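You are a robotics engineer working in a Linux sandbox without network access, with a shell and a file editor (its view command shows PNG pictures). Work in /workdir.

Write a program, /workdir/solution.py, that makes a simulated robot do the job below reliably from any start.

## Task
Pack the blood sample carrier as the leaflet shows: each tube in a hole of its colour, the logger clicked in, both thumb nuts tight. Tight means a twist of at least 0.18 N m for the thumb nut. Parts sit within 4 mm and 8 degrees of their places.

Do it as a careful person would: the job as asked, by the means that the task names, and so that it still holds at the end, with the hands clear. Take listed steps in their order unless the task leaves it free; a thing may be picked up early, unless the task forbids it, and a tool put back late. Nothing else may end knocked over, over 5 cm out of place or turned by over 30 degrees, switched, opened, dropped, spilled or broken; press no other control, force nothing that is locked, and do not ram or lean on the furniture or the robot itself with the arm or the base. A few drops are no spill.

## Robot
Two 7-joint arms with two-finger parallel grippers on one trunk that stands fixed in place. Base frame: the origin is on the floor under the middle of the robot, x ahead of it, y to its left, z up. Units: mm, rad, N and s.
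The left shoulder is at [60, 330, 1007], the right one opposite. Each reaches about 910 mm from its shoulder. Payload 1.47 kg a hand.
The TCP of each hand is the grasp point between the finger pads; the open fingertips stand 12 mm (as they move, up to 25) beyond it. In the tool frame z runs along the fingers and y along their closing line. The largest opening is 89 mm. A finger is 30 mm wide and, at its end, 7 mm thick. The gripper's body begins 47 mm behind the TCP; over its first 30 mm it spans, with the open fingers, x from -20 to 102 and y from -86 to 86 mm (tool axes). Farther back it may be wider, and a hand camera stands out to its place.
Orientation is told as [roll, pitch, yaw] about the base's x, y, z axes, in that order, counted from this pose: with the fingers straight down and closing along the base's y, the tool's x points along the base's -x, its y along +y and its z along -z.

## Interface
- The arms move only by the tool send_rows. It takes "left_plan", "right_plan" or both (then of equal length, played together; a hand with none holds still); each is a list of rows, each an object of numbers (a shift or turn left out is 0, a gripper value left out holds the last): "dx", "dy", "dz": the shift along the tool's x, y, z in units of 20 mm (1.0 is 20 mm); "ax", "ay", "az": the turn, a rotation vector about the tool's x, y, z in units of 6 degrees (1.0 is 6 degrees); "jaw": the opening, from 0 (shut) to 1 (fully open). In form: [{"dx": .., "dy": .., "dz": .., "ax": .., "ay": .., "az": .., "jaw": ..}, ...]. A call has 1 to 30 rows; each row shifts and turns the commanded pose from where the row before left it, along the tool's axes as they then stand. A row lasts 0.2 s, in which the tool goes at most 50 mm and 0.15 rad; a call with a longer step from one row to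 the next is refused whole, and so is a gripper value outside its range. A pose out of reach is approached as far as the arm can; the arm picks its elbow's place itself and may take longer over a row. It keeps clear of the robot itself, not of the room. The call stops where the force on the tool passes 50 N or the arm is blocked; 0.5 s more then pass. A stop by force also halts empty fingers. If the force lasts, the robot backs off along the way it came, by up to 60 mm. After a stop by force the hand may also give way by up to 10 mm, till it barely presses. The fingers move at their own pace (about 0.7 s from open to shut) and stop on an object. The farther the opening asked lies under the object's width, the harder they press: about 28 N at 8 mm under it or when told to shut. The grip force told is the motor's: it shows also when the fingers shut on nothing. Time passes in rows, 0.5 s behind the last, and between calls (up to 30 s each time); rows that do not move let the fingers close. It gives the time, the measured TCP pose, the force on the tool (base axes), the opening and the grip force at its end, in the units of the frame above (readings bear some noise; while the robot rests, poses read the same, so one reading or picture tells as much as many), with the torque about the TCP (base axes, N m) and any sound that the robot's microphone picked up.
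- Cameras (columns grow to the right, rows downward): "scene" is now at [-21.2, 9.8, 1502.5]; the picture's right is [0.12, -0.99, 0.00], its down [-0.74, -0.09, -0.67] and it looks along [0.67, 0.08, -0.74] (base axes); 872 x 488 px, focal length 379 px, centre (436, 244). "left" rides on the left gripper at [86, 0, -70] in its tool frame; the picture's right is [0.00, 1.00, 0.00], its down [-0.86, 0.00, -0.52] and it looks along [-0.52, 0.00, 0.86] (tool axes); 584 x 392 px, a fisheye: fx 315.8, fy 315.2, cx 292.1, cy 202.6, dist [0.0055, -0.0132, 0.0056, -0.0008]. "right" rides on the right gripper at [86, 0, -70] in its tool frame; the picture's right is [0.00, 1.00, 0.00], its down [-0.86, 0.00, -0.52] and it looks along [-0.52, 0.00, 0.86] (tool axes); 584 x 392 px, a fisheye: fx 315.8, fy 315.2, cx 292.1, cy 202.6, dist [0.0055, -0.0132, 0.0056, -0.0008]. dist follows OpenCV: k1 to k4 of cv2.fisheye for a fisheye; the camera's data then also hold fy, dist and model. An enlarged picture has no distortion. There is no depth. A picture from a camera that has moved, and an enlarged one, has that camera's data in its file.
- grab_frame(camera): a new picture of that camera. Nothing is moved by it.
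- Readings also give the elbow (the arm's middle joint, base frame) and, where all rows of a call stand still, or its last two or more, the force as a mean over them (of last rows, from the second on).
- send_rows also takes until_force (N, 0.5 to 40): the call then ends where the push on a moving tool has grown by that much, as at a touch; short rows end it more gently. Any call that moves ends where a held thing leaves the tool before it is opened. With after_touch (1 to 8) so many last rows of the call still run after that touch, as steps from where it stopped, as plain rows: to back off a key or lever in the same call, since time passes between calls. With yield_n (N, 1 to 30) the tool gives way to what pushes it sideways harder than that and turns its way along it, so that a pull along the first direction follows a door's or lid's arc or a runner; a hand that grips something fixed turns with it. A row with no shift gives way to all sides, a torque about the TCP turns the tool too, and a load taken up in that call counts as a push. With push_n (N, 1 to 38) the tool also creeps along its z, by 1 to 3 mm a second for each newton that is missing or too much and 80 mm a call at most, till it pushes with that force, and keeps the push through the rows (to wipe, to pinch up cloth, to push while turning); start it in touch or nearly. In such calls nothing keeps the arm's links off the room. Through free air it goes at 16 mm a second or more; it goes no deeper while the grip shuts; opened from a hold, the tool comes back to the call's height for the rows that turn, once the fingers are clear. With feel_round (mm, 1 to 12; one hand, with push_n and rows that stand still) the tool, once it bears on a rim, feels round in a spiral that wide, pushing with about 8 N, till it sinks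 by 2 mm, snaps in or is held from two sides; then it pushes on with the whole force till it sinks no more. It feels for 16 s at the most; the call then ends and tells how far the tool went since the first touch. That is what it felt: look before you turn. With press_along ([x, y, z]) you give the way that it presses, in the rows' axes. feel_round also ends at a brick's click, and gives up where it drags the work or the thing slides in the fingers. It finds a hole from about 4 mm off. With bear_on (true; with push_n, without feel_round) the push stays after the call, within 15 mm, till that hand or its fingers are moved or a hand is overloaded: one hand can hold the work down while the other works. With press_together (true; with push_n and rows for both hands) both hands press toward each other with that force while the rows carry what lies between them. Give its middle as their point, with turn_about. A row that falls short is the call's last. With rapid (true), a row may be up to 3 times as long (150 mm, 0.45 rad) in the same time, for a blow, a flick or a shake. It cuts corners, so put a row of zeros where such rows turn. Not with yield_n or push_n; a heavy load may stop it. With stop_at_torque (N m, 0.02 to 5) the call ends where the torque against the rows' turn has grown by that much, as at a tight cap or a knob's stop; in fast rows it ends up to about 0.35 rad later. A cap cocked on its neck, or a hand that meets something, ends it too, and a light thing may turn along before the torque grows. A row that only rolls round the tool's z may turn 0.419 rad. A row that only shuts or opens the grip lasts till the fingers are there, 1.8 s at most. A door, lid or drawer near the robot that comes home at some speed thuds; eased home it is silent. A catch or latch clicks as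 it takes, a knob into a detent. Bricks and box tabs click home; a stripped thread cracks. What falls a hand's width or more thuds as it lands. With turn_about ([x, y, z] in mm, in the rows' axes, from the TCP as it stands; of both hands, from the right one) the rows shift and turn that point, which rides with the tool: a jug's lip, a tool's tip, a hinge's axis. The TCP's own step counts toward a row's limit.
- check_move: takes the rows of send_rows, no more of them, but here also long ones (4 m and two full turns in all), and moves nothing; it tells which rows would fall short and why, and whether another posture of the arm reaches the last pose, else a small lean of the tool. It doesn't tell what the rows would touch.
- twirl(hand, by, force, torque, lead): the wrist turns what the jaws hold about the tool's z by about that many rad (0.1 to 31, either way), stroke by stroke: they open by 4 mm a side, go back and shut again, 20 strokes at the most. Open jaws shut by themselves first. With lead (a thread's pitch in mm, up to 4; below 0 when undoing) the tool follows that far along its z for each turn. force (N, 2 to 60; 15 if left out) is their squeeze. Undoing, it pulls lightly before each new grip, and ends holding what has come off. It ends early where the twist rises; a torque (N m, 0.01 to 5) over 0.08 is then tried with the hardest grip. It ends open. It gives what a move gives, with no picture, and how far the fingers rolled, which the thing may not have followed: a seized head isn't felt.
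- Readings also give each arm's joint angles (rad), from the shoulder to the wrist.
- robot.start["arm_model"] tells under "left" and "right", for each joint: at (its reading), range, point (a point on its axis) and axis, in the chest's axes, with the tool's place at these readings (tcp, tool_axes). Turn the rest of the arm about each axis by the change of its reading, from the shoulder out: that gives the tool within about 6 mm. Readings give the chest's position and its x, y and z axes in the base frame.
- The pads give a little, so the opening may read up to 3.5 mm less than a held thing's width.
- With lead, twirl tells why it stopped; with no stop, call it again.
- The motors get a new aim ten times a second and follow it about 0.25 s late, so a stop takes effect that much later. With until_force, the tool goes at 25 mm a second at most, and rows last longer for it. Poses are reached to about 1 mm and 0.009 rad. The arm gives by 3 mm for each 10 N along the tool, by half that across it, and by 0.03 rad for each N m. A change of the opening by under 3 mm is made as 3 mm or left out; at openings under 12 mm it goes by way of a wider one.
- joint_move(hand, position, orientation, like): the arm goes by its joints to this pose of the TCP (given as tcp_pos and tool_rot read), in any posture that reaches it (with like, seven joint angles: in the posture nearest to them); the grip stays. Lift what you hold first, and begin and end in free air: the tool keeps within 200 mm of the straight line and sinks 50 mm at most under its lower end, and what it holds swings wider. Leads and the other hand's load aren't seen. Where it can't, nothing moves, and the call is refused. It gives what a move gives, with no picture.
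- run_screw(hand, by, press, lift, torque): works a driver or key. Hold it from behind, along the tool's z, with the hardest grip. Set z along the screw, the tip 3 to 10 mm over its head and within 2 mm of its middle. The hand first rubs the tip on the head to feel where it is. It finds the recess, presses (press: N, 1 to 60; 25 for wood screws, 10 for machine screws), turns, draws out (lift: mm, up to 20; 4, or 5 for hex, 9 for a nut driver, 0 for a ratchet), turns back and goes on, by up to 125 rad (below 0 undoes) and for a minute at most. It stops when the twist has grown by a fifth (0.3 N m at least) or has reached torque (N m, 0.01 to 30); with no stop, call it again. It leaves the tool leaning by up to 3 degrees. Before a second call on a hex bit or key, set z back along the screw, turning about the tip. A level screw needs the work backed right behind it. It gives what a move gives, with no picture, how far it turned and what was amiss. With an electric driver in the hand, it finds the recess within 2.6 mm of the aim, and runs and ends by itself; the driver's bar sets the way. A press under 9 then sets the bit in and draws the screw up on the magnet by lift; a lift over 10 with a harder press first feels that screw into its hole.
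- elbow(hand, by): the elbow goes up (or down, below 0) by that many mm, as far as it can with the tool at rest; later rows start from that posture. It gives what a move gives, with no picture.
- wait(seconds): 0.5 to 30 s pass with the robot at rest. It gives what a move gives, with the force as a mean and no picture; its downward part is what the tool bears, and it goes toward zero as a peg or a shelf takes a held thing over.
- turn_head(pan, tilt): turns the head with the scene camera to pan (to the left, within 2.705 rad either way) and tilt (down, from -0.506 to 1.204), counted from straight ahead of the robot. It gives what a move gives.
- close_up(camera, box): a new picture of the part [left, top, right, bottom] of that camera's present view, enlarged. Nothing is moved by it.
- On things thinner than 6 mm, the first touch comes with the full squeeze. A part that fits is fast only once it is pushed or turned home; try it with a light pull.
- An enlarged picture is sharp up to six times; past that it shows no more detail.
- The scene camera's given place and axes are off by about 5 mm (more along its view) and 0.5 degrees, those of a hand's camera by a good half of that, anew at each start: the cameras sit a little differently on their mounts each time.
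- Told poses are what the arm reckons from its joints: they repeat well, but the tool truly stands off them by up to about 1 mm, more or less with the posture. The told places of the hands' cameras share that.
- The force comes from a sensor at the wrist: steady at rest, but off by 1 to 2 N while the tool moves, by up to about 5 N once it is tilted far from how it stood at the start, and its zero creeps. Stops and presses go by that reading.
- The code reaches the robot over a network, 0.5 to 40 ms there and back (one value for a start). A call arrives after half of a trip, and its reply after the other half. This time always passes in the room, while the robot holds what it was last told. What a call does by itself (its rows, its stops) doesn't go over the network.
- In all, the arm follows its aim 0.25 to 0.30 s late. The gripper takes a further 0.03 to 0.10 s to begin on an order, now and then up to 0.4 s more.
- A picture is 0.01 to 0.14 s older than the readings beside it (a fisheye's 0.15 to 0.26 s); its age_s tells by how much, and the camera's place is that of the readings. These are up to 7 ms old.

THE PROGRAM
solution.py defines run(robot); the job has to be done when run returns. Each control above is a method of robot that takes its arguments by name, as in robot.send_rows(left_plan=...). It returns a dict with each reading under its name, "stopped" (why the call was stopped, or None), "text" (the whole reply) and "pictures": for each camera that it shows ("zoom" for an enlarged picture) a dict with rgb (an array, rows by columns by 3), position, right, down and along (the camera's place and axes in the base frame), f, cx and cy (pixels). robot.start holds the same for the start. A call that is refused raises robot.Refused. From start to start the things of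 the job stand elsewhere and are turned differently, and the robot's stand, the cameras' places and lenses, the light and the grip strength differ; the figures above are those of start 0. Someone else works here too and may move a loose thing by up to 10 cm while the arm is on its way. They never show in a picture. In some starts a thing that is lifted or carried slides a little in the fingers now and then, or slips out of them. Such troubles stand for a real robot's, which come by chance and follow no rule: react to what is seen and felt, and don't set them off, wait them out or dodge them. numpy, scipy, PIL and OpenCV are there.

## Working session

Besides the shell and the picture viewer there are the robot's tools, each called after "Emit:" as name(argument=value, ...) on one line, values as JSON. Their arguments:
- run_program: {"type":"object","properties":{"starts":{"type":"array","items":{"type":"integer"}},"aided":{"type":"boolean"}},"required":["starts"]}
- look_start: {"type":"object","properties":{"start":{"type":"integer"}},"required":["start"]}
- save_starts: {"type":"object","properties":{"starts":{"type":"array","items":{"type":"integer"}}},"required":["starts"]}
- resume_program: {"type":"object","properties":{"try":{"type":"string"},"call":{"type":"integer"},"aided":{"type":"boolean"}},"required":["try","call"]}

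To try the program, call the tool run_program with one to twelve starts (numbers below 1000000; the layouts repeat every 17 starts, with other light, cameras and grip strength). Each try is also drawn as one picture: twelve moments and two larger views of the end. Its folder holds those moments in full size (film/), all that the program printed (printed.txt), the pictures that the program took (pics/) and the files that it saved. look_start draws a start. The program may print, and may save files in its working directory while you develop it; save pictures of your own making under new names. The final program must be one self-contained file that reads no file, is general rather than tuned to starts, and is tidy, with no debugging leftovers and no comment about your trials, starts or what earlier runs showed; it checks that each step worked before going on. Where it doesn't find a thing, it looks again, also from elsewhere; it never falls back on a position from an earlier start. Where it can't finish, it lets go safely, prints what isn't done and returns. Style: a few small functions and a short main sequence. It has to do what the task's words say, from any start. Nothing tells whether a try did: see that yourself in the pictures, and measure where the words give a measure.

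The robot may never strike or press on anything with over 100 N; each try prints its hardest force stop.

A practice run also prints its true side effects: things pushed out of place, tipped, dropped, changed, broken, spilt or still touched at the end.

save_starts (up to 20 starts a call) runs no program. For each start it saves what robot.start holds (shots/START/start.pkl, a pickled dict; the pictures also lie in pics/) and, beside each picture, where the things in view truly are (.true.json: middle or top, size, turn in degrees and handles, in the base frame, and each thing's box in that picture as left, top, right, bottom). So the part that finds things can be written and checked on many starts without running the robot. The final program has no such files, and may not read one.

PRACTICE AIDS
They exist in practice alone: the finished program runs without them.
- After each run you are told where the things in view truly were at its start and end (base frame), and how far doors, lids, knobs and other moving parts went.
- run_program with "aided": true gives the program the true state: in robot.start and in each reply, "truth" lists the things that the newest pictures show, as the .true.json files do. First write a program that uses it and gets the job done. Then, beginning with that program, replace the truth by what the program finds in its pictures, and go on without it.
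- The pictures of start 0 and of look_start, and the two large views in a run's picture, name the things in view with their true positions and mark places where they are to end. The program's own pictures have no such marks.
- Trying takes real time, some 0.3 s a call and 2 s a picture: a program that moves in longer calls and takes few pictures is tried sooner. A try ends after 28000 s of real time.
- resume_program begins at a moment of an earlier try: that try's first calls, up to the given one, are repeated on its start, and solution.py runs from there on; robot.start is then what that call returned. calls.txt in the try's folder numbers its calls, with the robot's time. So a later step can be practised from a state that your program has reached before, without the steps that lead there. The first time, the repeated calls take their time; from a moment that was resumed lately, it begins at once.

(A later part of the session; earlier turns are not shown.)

```bash
cd /workdir && wc -l src/*.py && cat src/a_vision.py
```

```text
   374 src/a_vision.py
   237 src/b_arm.py
   668 src/c_job.py
    22 src/col.py
    11 src/dbg.py
    32 src/ld.py
   184 src/phys.py
    97 src/plan0.py
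    18 src/plan1.py
    27 src/plan2.py
    49 src/plan3.py
    26 src/plan4.py
    11 src/showbad.py
     8 src/stats.py
    15 src/t2.py
    25 src/t3.py
    13 src/t4.py
    22 src/t_nut.py
    13 src/t_nut2.py
     4 src/t_nut3.py
    24 src/t_nut4.py
    33 src/t_sits.py
    28 src/t_sits2.py
    23 src/t_spot.py
    42 src/y_test.py
    86 src/z_debug.py
  2092 total
"""Pack the blood sample carrier: rack, tubes, cool packs, logger, lid and thumb nuts.

Lengths are in mm, angles in rad, poses are 4 x 4 matrices in the base frame. Things are
found in the hand cameras by their colour and then fitted by their edges.
"""
from contextlib import suppress
from dataclasses import dataclass, field
from itertools import product

import cv2
import numpy as np
from numpy.linalg import inv, norm
from scipy.ndimage import map_coordinates
from scipy.spatial import cKDTree
from scipy.spatial.transform import Rotation


# ---------------------------------------------------------------- geometry

def frame(x=0.0, y=0.0, z=0.0, yaw=0.0):
    c, s = np.cos(yaw), np.sin(yaw)
    return np.array([[c, -s, 0, x], [s, c, 0, y], [0, 0, 1, z], [0, 0, 0, 1]])


def motion(vector):
    """The pose given by a shift and a rotation vector."""
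    pose = frame(*vector[:3])
    pose[:3, :3] = Rotation.from_rotvec(vector[3:6]).as_matrix()
    return pose


def turn_of(pose):
    return Rotation.from_matrix(pose[:3, :3]).as_rotvec()


def moved(pose, points):
    return points @ pose[:3, :3].T + pose[:3, 3]


def raised(pose, by):
    return frame(z=by) @ pose


def at_height(pose, z):
    return raised(pose, z - pose[2, 3])


def tool(heading, lean):
    """Fingers down, the camera towards `heading`, the wrist leaning away from it."""
    return frame(yaw=heading) @ motion([0, 0, 0, 0, -lean, 0]) @ np.diag([1.0, -1, -1, 1])


def oblong(length, width, *levels, x=0.0, y=0.0, corner=0.0):
    """The outline of a rectangle with round corners, at each of these heights."""
    angles = np.linspace(0, np.pi / 2, 8 if corner else 1)
    return np.array([[x + i * (length / 2 - corner) + corner * np.cos(a + k * np.pi / 2),
                      y + j * (width / 2 - corner) + corner * np.sin(a + k * np.pi / 2), z]
                     for z in levels
                     for k, (i, j) in enumerate(((1, 1), (-1, 1), (-1, -1), (1, -1)))
                     for a in angles])


def disc(radius, *levels, x=0.0, y=0.0):
    return oblong(2 * radius, 2 * radius, *levels, x=x, y=y, corner=radius)


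def block(length, width, low, high, radius):
    """The outline of a box whose upper edges are rounded."""
    return np.vstack([oblong(length, width, low, high - radius, corner=radius)]
                     + [oblong(length - 2 * inset, width - 2 * inset, high - sunk, corner=radius - inset + 0.01)
                        for inset, sunk in ((0.3 * radius, 0.3 * radius), (radius, 0))])


def along(line, spacing):
    """Points at about even steps along a line through these points."""
    run = np.r_[0, np.cumsum(norm(np.diff(line, axis=0), axis=1))]
    steps = np.linspace(0, run[-1], int(run[-1] / spacing) + 2)
    return np.stack([np.interp(steps, run, column) for column in line.T], 1)


def surface(prism):
    """Points all over the sides and the top of a prism."""
    low, high = (along(np.vstack([ring, ring[:1]]), 5) for ring in np.split(prism, 2))
    sides = [low + (high - low) * t for t in np.linspace(0, 1, int(np.ptp(prism[:, 2]) / 7) + 2)]
    top = [high[::2] + (high.mean(0) - high[::2]) * t for t in (0.25, 0.5, 0.75)]
    return np.vstack(sides + top)


# ---------------------------------------------------------------- the things of the job

BENCH = 740.0                       # heights are reckoned so that each hand finds the bench here
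BENCH_COLOUR = (150, 135, 112)      # pictures are white-balanced to this
COLOURS = {  # hue, half its range, saturation, brightness; RGB weights that make the colour stand out
    "blue": (220, 16, (0.35, 1), (35, 400), (-1, 0, 1)),
    "cyan": (168, 30, (0.18, 1), (45, 400), (-0.7, 1, -0.3)),
    "orange": (20, 10, (0.48, 1), (65, 400), (1, -0.6, -0.4)),
    "purple": (274, 22, (0.28, 1), (45, 400), (0, -1, 1)),
    "red": (358, 12, (0.42, 1), (60, 400), (1, -1, 0)),
    "yellow": (48, 10, (0.52, 1), (70, 400), (0.5, 0.5, -1)),
    "green": (127, 26, (0.28, 1), (45, 400), (-1, 1, 0)),
    "white": (0, 180, (0, 0.15), (105, 400), (-0.3, 0, 1)),
    "dark": (0, 180, (0, 0.25), (0, 88), (-0.5, -0.5, 0)),
    "glass": (0, 180, (0, 0.2), (88, 400), (-1, 0, 0.5)),
    "sample": (0, 180, (0, 1), (0, 400), (0, -1, 1)),
}
HOLE_COLUMNS = {"purple": -48, "red": -16, "yellow": 16, "green": 48}
HOLE_ROWS = (14, -14)
POCKET, FLOOR, DECK, LEDGE = -22, 12, 32, 26
SLOT_ROW, PACK_SLOTS, POSTS, POST_TOP = 34, (-53, 53), (-94, 94), 126
THREAD_TOP, THREAD_FOOT, PITCH = 117, 111, 1.0
LEAFLET_WIDTH = 430
LAID = motion([0, 0, 6.5, 0, 1.55, 0])      # a tube's own frame in that of a lying tube


@dataclass(eq=False)
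class Kind:
    """A part's shape in its own frame, whose origin lies under its middle."""
    name: str
    colour: str                 # the colour it is found by
    blob: np.ndarray            # the part of it that has this colour
    solids: list                # prisms that make it up
    outlines: list              # (points, colour inside) of the edges to fit
    turns: int = 1              # in how many turns about its axis it looks alike
    holds: list = field(default_factory=list)   # ways to grip it: heading, width, depth, shifts, play
    drops: tuple = (0,)         # from how high it may slide into its seat
    base: float = 0             # its height over the bench where it is stored
    tip: float = 0              # for a kind that lies: by how much it must be tipped to stand again

    def __post_init__(self):
        self.skin = np.vstack([surface(prism) for prism in self.solids])
        self.height = self.skin[:, 2].max()
        self.centre = frame(self.solids[0][:, 0].mean())
        self.alike = [frame(yaw=2 * np.pi * turn / self.turns) for turn in range(self.turns)]


def lying_kind(kind, size, hold, tip):
    """A kind that has fallen over towards +x; its origin is on the edge of its foot."""
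    box = oblong(*size[:2], 0, size[2], x=size[0] / 2)
    return Kind(kind.name, kind.colour, box, [box], [(box, kind.colour)], holds=[hold], tip=tip)


def tube_kind(colour):
    cap = np.vstack([disc(8, 66, 83), disc(7, 84)])
    return Kind(f"{colour} tube", colour, cap, [disc(8, 66, 84), disc(6.5, 2, 66)], [(cap, colour)],
                12, [(0, 16, 15, (0,), 5)], (0, 8, 17), 6)


def lying_tube(tube):
    """A tube that has fallen over towards +x; it looks alike however it has rolled."""
    cap, glass = (moved(LAID, prism) for prism in tube.solids)
    kind = Kind(tube.name, tube.colour, cap, [oblong(84, 14, 0, 16, x=42)], [(cap, tube.colour), (glass, "sample")],
                1, [(0, 15, 13.5, (0, -33, 33), 6)], tube.drops, tip=np.pi / 2)
    kind.alike = [LAID @ turn @ inv(LAID) for turn in tube.alike]
    return kind


def turned_nut(x, z, angle):
    """A thumb nut that has turned over towards +x by this angle; a hand tips it back a quarter turn at most."""
    pose = motion([x, 0, z, 0, angle, 0])
    ends = (18 * (angle < 1), 18 * (angle < 2))     # the bore's mouths that may show; a single one counts twice
    body, collar = moved(pose, NUT_BODY), moved(pose, NUT_COLLAR)
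    outlines = [np.vstack([body, collar])] + [moved(pose, disc(3, end)) for end in ends]
    kind = Kind(NUT.name, NUT.colour, outlines[0], [body, collar], [(outline, NUT.colour) for outline in outlines],
                1, [(0, 28, outlines[0][:, 2].max() - 2.5, (0, -3, 3), 10)], tip=min(angle, np.pi / 2))
    kind.alike = [pose @ turn @ inv(pose) for turn in NUT.alike]
    return kind


CARRIER = Kind(
    "carrier", "blue", oblong(220, 120, 0, DECK),
    [oblong(220, 120, 0, DECK)] + [disc(r, low, high, x=x) for x in POSTS
                                   for r, low, high in ((6, DECK, 108), (3, 108, POST_TOP))],
    [(np.vstack([oblong(220, 120, LEDGE, corner=6), oblong(212, 112, DECK, corner=3)]), "blue"),
     (oblong(147.7, 57.6, DECK, y=POCKET), "dark"), (oblong(27.3, 17.3, DECK, y=SLOT_ROW), "dark")]
    + [(oblong(65.4, 21.3, DECK, x=x, y=SLOT_ROW), "dark") for x in PACK_SLOTS])
RACK = Kind(
    "rack", "white", oblong(146, 56, 42), [oblong(146, 56, 0, 42)],
    [(disc(12, 42, x=x, y=y), colour) for colour, x in HOLE_COLUMNS.items() for y in HOLE_ROWS],
    1, [(0, 56, 17, (0, -15, 15, -30, 30, -55, 55), 14)])
TUBES = {colour: tube_kind(colour) for colour in HOLE_COLUMNS}
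STAND = Kind("tube stand", "dark", oblong(170, 80, 0, 36), [oblong(170, 80, 0, 36)], [], 2)
PACK_BODY = block(64, 20, 0.3, 80, 0.8)
PACK = Kind("cool pack", "cyan", PACK_BODY, [oblong(64, 20, 0, 80), disc(6, 80, 88)], [(PACK_BODY, "cyan")],
            2, [(0, 20, 30, (0, -18, 18), 10), (np.pi / 2, 64, 20, (0, -5, 5), 8)], (0, 8, 14))
LOGGER_BODY = block(26, 16, 0.5, 84, 1.3)
LOGGER = Kind("logger", "orange", LOGGER_BODY, [oblong(26, 16, 0, 84)], [(LOGGER_BODY, "orange")],
              1, [(0, 16, 16, (0,), 8), (np.pi / 2, 26, 15, (0,), 8)], (0, 7, 13))
HANDLE = block(76, 14, 87, 113, 3)
LID = Kind("lid", "blue", HANDLE, [oblong(220, 120, 0, 87), oblong(76, 14, 87, 113)],
           [(HANDLE, "blue"), (block(220, 120, 0, 87, 1.5), "glass")],
           2, [(0, 14, 22, (0, -15, 15), 14), (np.pi / 2, 76, 21, (0,), 12)])
NUT_BODY, NUT_COLLAR = disc(13.9, 5.5, 18), disc(8.8, 0, 5.5)
NUT = Kind("thumb nut", "dark", NUT_BODY, [disc(14, 0, 18)], [(NUT_BODY, "dark")], 12, [(0, 28, 14, (0,), 8)])
NUT_WAYS = {"foot": turned_nut(0, 0, 0), "edge": turned_nut(0, 6, 0.75),
            "side": turned_nut(4.5, 14, np.pi / 2), "head": turned_nut(19, 18, np.pi)}
LYING = {RACK: lying_kind(RACK, (42, 146, 56), (np.pi / 2, 42, 18, (0, -20, 20), 14), 0.87),
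         PACK: lying_kind(PACK, (80, 64, 20), (0, 64, 17, (-20, 20), 12), np.pi / 2),
         LOGGER: lying_kind(LOGGER, (84, 26, 16), (0, 26, 13, (-22, 22), 12), np.pi / 2),
         NUT: NUT_WAYS["side"], **{tube: lying_tube(tube) for tube in TUBES.values()}}
STOCK = {CARRIER: 1, RACK: 1, LID: 1, LOGGER: 1, PACK: 2, NUT: 2, **dict.fromkeys(TUBES.values(), 2)}


@dataclass(eq=False)
class Thing:
    kind: Kind
    pose: np.ndarray
    score: float = 0.0
    seat: np.ndarray = None     # its pose on the carrier, once it is packed
    faced: bool = False         # whether it is known which way round it is

    def solids(self):
        return [moved(self.pose, prism) for prism in self.kind.solids]

    def points(self):
        return moved(self.pose, self.kind.skin)


# ---------------------------------------------------------------- seeing

class Picture:
    """An enlarged hand-camera picture, with its colours and the camera's pose corrected."""

    def __init__(self, shot, balance, mount, offset, fingers):
        self.rgb = cv2.GaussianBlur(shot["rgb"].astype(np.float32) * np.float32(balance), (0, 0), 0.8)
        self.hsv = cv2.cvtColor(self.rgb, cv2.COLOR_RGB2HSV)
        self.focal, self.centre = shot["f"], np.array([shot["cx"], shot["cy"]]) - 0.5
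        told = frame(*shot["position"])
        told[:3, :3] = Rotation.from_matrix(np.transpose([shot["right"], shot["down"], shot["along"]])).as_matrix()
        self.camera = frame(*offset) @ told @ mount
        self.fingers = self.cover(fingers) > 0
        self.channels = {}

    def pixels(self, points):
        seen = moved(inv(self.camera), points)
        return seen[:, :2] / np.maximum(seen[:, 2:], 10) * self.focal + self.centre

    def hull(self, points):
        return cv2.convexHull(np.float32(self.pixels(points)))

    def ground(self, pixels, z):
        """Where the rays through these pixels meet the height z."""
        rays = np.insert((pixels - self.centre) / self.focal, 2, 1, axis=-1) @ self.camera[:3, :3].T
        return self.camera[:3, 3] + rays * (z - self.camera[2, 3]) / rays[..., 2:]

    def mask(self, colour):
        hue, spread, saturation, brightness, _ = COLOURS[colour]
        h, s, v = cv2.split(self.hsv)
        return ((abs((h - hue + 180) % 360 - 180) <= spread) & (s >= saturation[0]) & (s <= saturation[1])
                & (v >= brightness[0]) & (v <= brightness[1]) & ~self.fingers)

    def share(self, colour, points):
        """The share of these points that show in this colour."""
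        return map_coordinates(np.float32(self.mask(colour)), self.pixels(points).T[::-1], order=0).mean()

    def blobs(self, colour, hidden=False, thinnest=1):
        mask = np.uint8(self.mask(colour) & ~np.bool_(hidden))
        for operation, size in ((cv2.MORPH_OPEN, thinnest), (cv2.MORPH_CLOSE, 5)):
            mask = cv2.morphologyEx(mask, operation, np.ones((size, size)))
        return [c for c in cv2.findContours(mask, cv2.RETR_LIST, cv2.CHAIN_APPROX_NONE)[0]
                if cv2.contourArea(c, True) < -60]

    def cover(self, solids):
        """For each pixel, the top of the highest of these solids that shows there."""
        tops = np.zeros(self.rgb.shape[:2], np.float32)
        for solid in sorted(solids, key=lambda s: s[:, 2].max()):
            if moved(inv(self.camera), solid)[:, 2].min() > 10:
                cv2.fillConvexPoly(tops, np.int32(self.hull(solid)), float(solid[:, 2].max()))
        return cv2.dilate(tops, np.ones((5, 5)))

    def edges(self, pose, outline, colour, reach, cover):
        """Visible points of an outline, their normals, and the edge found within `reach` pixels of each."""
        if colour not in self.channels:
            self.channels[colour] = self.rgb @ np.float32(COLOURS[colour][4])
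        corners = self.pixels(moved(pose, outline))
        ring = cv2.convexHull(np.float32(corners), returnPoints=False)[:, 0]
        ring = np.r_[ring, ring[0]]
        sides = np.diff(corners[ring], axis=0)
        run = np.r_[0, np.cumsum(norm(sides, axis=1))]
        steps = np.arange(1, min(run[-1], 8000), 4)
        points = np.stack([np.interp(steps, run, column) for column in outline[ring].T], 1)
        normals = (sides[:, ::-1] * (1, -1) / np.diff(run)[:, None])[np.searchsorted(run, steps) - 1]
        placed = moved(pose, points)
        pixels = self.pixels(placed)
        hidden = map_coordinates(cover + 1e4 * self.fingers, pixels.T[::-1], order=0, cval=1e4) > placed[:, 2] + 2
        points, normals, pixels = points[~hidden], normals[~hidden], pixels[~hidden]
        offsets = np.arange(-reach - 2, reach + 2.1, 0.5)
        grid = pixels[:, None] + offsets[:, None] * normals[:, None]
        profile = map_coordinates(self.channels[colour], [grid[..., 1], grid[..., 0]], order=1, mode="nearest")
        slope, offsets = (profile[:, :-4] - profile[:, 4:]) / 2, offsets[3:-3]
        peaks = slope[:, 1:-1] * (slope[:, 1:-1] > np.maximum(np.maximum(slope[:, :-2], slope[:, 2:]), 1.5))
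        best = np.argmax(peaks * np.exp(-0.5 * (offsets / reach) ** 2), axis=1)
        before, peak, after = (slope[np.arange(len(best)), best + k] for k in range(3))
        offset = offsets[best] + 0.25 * (before - after) / np.where(peaks.any(1), before - 2 * peak + after, np.nan)
        return points, normals, pixels + offset[:, None] * normals, len(steps)


# How far a fit may shift a thing along its three axes and turn it about them.
ON_BENCH = (30, 30, 0.01, 1e-4, 1e-4, 0.3)
ANY_LEVEL = (30, 30, 3, 1e-4, 1e-4, 0.3)
IN_PLACE = (3, 3, 0.1, 1e-4, 1e-4, 0.03)
IN_HAND = (1, 0.3, 1, 0.003, 0.02, 0.01)
IN_SEAT = (2, 2, 2, 0.01, 0.01, 0.03)
ON_RIM = (4, 4, 8, 0.1, 0.1, 0.1)
ON_POST = (9, 9, 0.01, 1e-4, 1e-4, 1e-5)
WITH_CAMERA = (30, 30, 0.2, 1e-4, 1e-4, 0.3) + (5, 5, 5, 0.02, 0.02, 0.02)


def fit(pictures, pose, outlines, slack=ON_BENCH, others=(), pivot=None, search=10):
    """Fit a thing's pose to its edges; six more figures in `slack` also fit the camera on its mount.

    Gives the pose, the share of the visible outline that lies on an edge, the share of the
    outline that is visible, and the camera's correction.
    """
    pivot = pose if pivot is None else pivot
    covers = [picture.cover(others) for picture in pictures]
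    slack, size = np.array(slack), len(slack)

    def placed(x):
        return pivot @ motion(x) @ inv(pivot) @ pose

    def apparent(picture, x):
        return picture.camera @ inv(picture.camera @ motion(x[6:])) @ placed(x) if size > 6 else placed(x)

    def misfit(x):
        return np.concatenate([((p.pixels(moved(apparent(p, x), points)) - found) * normals).sum(1)
                               for p, (points, normals, found) in zip(pictures, seen)])

    x = np.zeros(size)
    for reach in [pixels for pixels in (40, 20, 14, 10, 5, 3, 2) if pixels <= search]:
        edges = [[p.edges(apparent(p, x), *outline, reach, cover) for outline in outlines]
                 for p, cover in zip(pictures, covers)]
        seen = [[np.vstack([e[k] for e in found]) for k in range(3)] for found in edges]
        error = misfit(x)
        good = np.isfinite(error)
        slopes = np.stack([(misfit(x + step) - error)[good] / 1e-5 for step in 1e-5 * np.eye(size)], 1)
        step = np.zeros(size)
        for scale in np.geomspace(reach, max(0.4, reach / 5), 8):
            weighted = slopes.T / (1 + ((error[good] + slopes @ step) / scale) ** 2)
            step = -np.linalg.solve(weighted @ slopes + np.diag(slack ** -2.0), weighted @ error[good] + x / slack ** 2)
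        x = x + step
    support = np.sum(abs(misfit(x)) < 1.3) / max(len(error), 12)
    visible = len(error) / max(sum(e[3] for found in edges for e in found), 1)
    return placed(x), support, visible, motion(x[6:]) if size > 6 else None


def overlay(picture, blob, kind, pose):
    """Slide a thing over the bench till it covers the blob; gives their overlap and that pose."""
    def middle(hull):
        m = cv2.moments(hull)
        return picture.ground(np.array([m["m10"], m["m01"]]) / max(m["m00"], 1), centre[2])

    centre = moved(pose, kind.blob).mean(0)
    pose = frame(*(middle(blob) - centre)) @ pose
    pose = frame(*(middle(blob) - middle(picture.hull(moved(pose, kind.blob))))) @ pose
    hull = picture.hull(moved(pose, kind.blob))
    common = cv2.intersectConvexConvex(blob, hull)[0]
    return common / (cv2.contourArea(blob) + cv2.contourArea(hull) - common), pose


def spot(picture, kind, others=()):
    """All things of this kind that stand on the bench in the picture, beside these other solids."""
    things = []
    for blob in picture.blobs(kind.colour, picture.cover(others) > BENCH + kind.base + kind.height - 10):
        blob = cv2.convexHull(np.float32(blob))
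        yaws = np.radians(np.arange(0, 360 / kind.turns, 10)) if kind.turns <= 2 else [0]
        matches = [overlay(picture, blob, kind, frame(z=BENCH + kind.base, yaw=yaw)) for yaw in yaws]
        overlap = max(match for match, _ in matches)
        if overlap > 0.62:
            likely = [pose for match, pose in matches if match > overlap - 0.1]
            fits = [fit([picture], pose, kind.outlines, others=others) for pose in likely]
            pose, support, visible, _ = max(fits, key=lambda f: f[1])
            if support > 0.5 and visible > 0.5:
                things.append(Thing(kind, pose, overlap * support * visible))
    return things
```

```bash
cd /workdir && cat src/b_arm.py
```

```text
# ---------------------------------------------------------------- the arms

class Trouble(Exception):
    """A step did not go as planned."""


FAR_VIEW, NEAR_VIEW = [142, 0, 442, 300], [110, 10, 474, 374]
CAMERA, CAMERA_TILT = np.array([86, 0, -70]), 0.543
FULL_STRETCH = 640


def fingertip(opening):
    """How far the fingertips stand beyond the TCP."""
    return 25 - max(opening - 15, 0) ** 2 / 420


def hand_boxes(opening):
    """Lower and upper corners of the boxes that hold the hand's half on the tool's +y side."""
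    tip, inner = fingertip(opening), opening / 2
    ys, zs = np.linspace((inner + 14, tip - 37), (56 + 0.35 * opening, -32 - 0.35 * opening), 4).T
    boxes = np.array([
        [-15, 15, inner, inner + 7, tip - 40, tip],                         # pad
        [-9, 9, inner, inner + 13.5, tip - 45, tip - 8],                    # back of the finger
        *([-x, x, inner, y, -80, z] for x, y, z in zip((14, 12, 7), ys[1:], zs)),   # slanting links
        [-22, 28, 0, 52, -80, -47], [-38, 38, 0, 52, -160, -80],            # body
        [-55, 0, 0, 16, -117, -79],                                         # box on its back
        [0, 108, 0, 20, -110, -60], [-55, 55, 0, 55, -310, -160]])          # camera, wrist
    return boxes[:, ::2], boxes[:, 1::2]


def lowest(pose, opening):
    """The height of the hand's lowest point."""
    low, high = hand_boxes(opening)
    up = pose[2, :3] * (1, np.sign(pose[2, 1]) * -1, 1)
    return pose[2, 3] + np.minimum(low * up, high * up).sum(1).min()


def clearance(pose, opening, points):
    """The gap between the hand and these points, counted up to 20 mm."""
    points = moved(inv(pose), points)
    points[:, 1] = abs(points[:, 1])
    points = points[(points[:, 1] < 105) & (points[:, 0] > -75) & (points[:, 0] < 130) & (points[:, 2] < 45)]
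    low, high = hand_boxes(opening)
    gaps = np.maximum(np.maximum(low[:, None] - points, points - high[:, None]), 0)
    return np.sqrt((gaps ** 2).sum(2).min(initial=400))


class Arm:
    """One arm, commanded by poses in the base frame."""

    def __init__(self, robot, name):
        self.robot, self.name, self.side = robot, name, 1 if name == "left" else -1
        self.shoulder = np.add(robot.start["chest position"], (60, 330 * self.side, 0))
        self.reading, self.sounds = robot.start, ""
        self.mount, self.offset, self.balance = np.eye(4), np.zeros(3), None    # calibration
        self.aim = self.pose()                  # the pose last commanded
        self.load = np.zeros((0, 3))            # points of the held thing, in the tool's frame
        self.keep_off = np.zeros((0, 3))        # points at the back that no path may come near
        self.rest = frame(570, 500 * self.side, 1100) @ tool(0, 0.2)

    def read(self, key):
        return self.reading[f"{self.name}_{key}"]

    def pose(self):
        pose = frame(*self.read("tcp_pos"))
        pose[:3, :3] = Rotation.from_euler("xyz", self.read("tool_rot")).as_matrix() @ np.diag([-1, 1, -1])
        return frame(*self.offset) @ pose

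    def to_wrist(self, pose):
        return pose[:3, 3] - 246.9 * pose[:3, 2] - self.shoulder

    def stretch(self, pose):
        """How far upper arm and forearm have to span for this pose."""
        span = self.to_wrist(pose)
        axial = span @ pose[:3, 2]
        return np.hypot(axial, np.sqrt(span @ span - axial ** 2) - 76)

    def bearing(self, pose):
        """The direction of the arm, and how far the hand is twisted from it."""
        x, y, _ = self.to_wrist(pose)
        arm = np.arctan2(y, x)
        return arm, (np.arctan2(pose[0, 1], -pose[1, 1]) - arm + np.pi) % (2 * np.pi) - np.pi

    def strain(self, pose):
        """How awkward a pose is: far out, close in, too flat or with a twisted wrist."""
        stretch, twist = self.stretch(pose), abs(self.bearing(pose)[1])
        if stretch > FULL_STRETCH or twist > 2.5 or pose[2, 2] > -0.49 or pose[2, 0] < -0.6:
            return np.inf
        return (max(stretch - 610, 0) + max(430 - norm(self.to_wrist(pose)[:2]), 0)) / 25 + 0.3 * twist ** 2

    def in_reach(self, pose):
        """The pose, drawn towards the shoulder as far as is needed."""
        inward = (self.shoulder - pose[:3, 3])[:2]
        for _ in range(300):
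            if self.stretch(pose) > FULL_STRETCH + 3:
                pose = frame(*inward / norm(inward)) @ pose
        return pose

    def off_back(self, pose):
        """The pose, drawn back as far as is needed to keep hand and load off the leaflet."""
        for _ in range(12):
            near = len(self.load) and len(self.keep_off) and cKDTree(self.keep_off).query(
                moved(pose, self.load), distance_upper_bound=12)[0].min() < 12
            if near or clearance(pose, 89, self.keep_off) < 12:
                pose = frame(x=-5) @ pose
        return pose

    def path(self, start, end, step):
        """Poses on the way, turning the wrist the way round that keeps it off its stops."""
        first, last = sum(self.bearing(start)), sum(self.bearing(end))
        tilt = turn_of(inv(frame(yaw=-first) @ start) @ frame(yaw=-last) @ end)
        shift = end[:3, 3] - start[:3, 3]
        count = int(np.ceil(max(norm(shift) / step, (abs(last - first) + norm(tilt)) / 0.14, 1e-3)))
        poses = [frame(*(start[:3, 3] + t * shift), t * (last - first)) @ frame(*-start[:3, 3]) @ start
                 @ motion([0, 0, 0, *(t * tilt)]) for t in np.arange(1, count + 1) / count]
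        swing = abs(last - first) > 0.3
        return [self.in_reach(self.off_back(pose) if swing and 2 < k < count - 3 else pose)
                for k, pose in enumerate(poses)]

    def call(self, control, **arguments):
        try:
            self.reading = getattr(self.robot, control)(**arguments)
        except self.robot.Refused as refusal:
            self.aim = self.pose()
            raise Trouble(str(refusal)) from refusal
        self.sounds += str(self.reading.get("heard", ""))

    def send(self, poses, jaw=None, **guards):
        """Play one row for each pose; tells whether an asked-for touch ended them."""
        rows = []
        for pose in poses:
            step = inv(self.aim) @ pose
            shift, turn = step[:3, 3].round(1), np.degrees(turn_of(step)).round(2)     # the rows' resolution
            rows.append(dict(zip(("dx", "dy", "dz", "ax", "ay", "az"), map(float, [*shift / 20, *turn / 6]))))
            self.aim = self.aim @ motion([*shift, *np.radians(turn)])
        if jaw is not None:
            rows[0]["jaw"] = float(np.clip(jaw / 89, 0, 1))
        self.call("send_rows", **{f"{self.name}_plan": rows}, **guards)
        stopped = self.reading["stopped"] or ""
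        if "as far along" in stopped and "until_force" in guards:
            self.aim = at_height(self.aim, self.pose()[2, 3])
        elif stopped or "out of reach" in self.reading["text"] or "feel_round" in guards:
            self.aim = self.pose()
            if not (guards and "asked" in stopped or "feel_round" in guards):
                raise Trouble(stopped or f"the {self.name} arm cannot reach there")
        return bool(stopped)

    def go(self, *goals, step=32, pause=0, jaw=None, **guards):
        """Move through these poses; tells whether an asked-for touch ended the move."""
        poses = [self.aim]
        for goal in goals:
            poses += self.path(poses[-1], goal, step)
        poses = poses[1:] + pause * poses[-1:]
        return any(self.send(poses[k:k + 30], jaw, **guards) for k in range(0, len(poses), 30))

    def home_in(self, pose, heights, point=np.eye(4)):
        """Come down over a pose, correcting by the readings; gives the aim that truly brings the point there."""
        aim = pose
        for height in heights:
            if self.go(raised(aim, height), step=8, pause=1, until_force=5):
                break
            aim = frame(*0.6 * ((raised(pose, height) - self.pose()) @ point)[:3, 3]) @ aim
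        return aim

    def jaw(self, opening):
        self.go(pause=2, jaw=opening)
        return self.read("width")

    def unfold(self):
        """Into the rest pose, in a posture that leaves the wrist free to turn both ways."""
        with suppress(Trouble):
            self.go(frame(*np.subtract((450, 450 * self.side, 1100), self.aim[:3, 3])) @ self.aim)
        angles = Rotation.from_matrix(self.rest[:3, :3] @ np.diag([-1, 1, -1])).as_euler("xyz")
        self.call("joint_move", hand=self.name, position=self.rest[:3, 3].tolist(),
                  orientation=angles.tolist(), like=[0, 0.3, 0, 1.6, 0, 1.2, 0])
        self.aim = frame(*self.offset) @ self.rest

    def look(self, box):
        """A picture with the arm at rest."""
        self.go(pause=2)
        lag = inv(self.aim) @ self.pose()
        if norm(lag[:3, 3]) > 2.5 or norm(turn_of(lag)) > 0.015:
            self.aim = self.pose()
        shot = self.robot.close_up(camera=self.name, box=box)["pictures"]["zoom"]
        if self.balance is None:
            self.balance = BENCH_COLOUR / np.median(shot["rgb"][100:440].reshape(-1, 3), axis=0)
        low, high = hand_boxes(self.read("width"))
        fingers = [moved(self.pose(), np.array(list(product(*zip(a, b)))) * (1, side, 1))
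                   for a, b in zip(low[:5], high[:5]) for side in (1, -1)]
        return Picture(shot, self.balance, self.mount, self.offset, fingers)

    def viewpoint(self, target, distance, attitude):
        """The pose from which the target shows above the fingers."""
        sight = np.array([-np.sin(CAMERA_TILT - 0.2), 0, np.cos(CAMERA_TILT - 0.2)])
        return frame(*target) @ attitude @ frame(*(-distance * sight - CAMERA))


# ---------------------------------------------------------------- choosing grips

@dataclass(eq=False)
class Grip:
    pose: np.ndarray            # the hand's pose on the thing
    width: float
    opening: float              # before gripping and after letting go
    cost: float


def grips(kind):
    """All ways to hold a thing from above, with the hand leaning about its closing line."""
    found = []
    for (heading, width, depth, shifts, play), lean in product(kind.holds, np.radians(np.arange(-30, 56, 5))):
        for shift, flip in product(shifts, (0, np.pi) if kind.turns == 1 else (0,)):
            top = 80 if kind is PACK else kind.height
            cover = depth - 15 * abs(np.sin(lean))
            lead = 8 * np.sign(lean) if kind.tip else cover / 2 * np.tan(lean)
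            tip = kind.centre @ frame(yaw=heading + flip) @ frame(shift + lead, 0, top - cover)
            cost = (lean / 0.5) ** 2 * (3 if lean < 0 else 1) + (shift / 25) ** 2
            found.append(Grip(tip @ tool(0, lean) @ frame(z=-fingertip(width)), width, width + play, cost))
    return found


def stance(arm, kind, grip, pose, points, ceiling, drops=(0,)):
    """The best way to be at a thing with this grip: (cost, the thing's pose so turned, drop), or None."""
    options = []
    for turned, drop in product(pose @ kind.alike, drops):
        strain = max(arm.strain(place @ grip.pose) for place in (raised(turned, drop), at_height(turned, ceiling)))
        if strain < np.inf and lowest(turned @ grip.pose, grip.width) > BENCH + 2:
            options.append((strain + drop / 10, turned, drop))
    best = None
    for cost, turned, drop in sorted(options, key=lambda option: option[0]):
        if best is None or cost + 0.4 < best[0]:
            gap = clearance(raised(turned, drop) @ grip.pose, grip.opening, points)
            if gap > 2 and (best is None or cost + 8 / gap < best[0]):
                best = (cost + 8 / gap, turned, drop)
    return best
```

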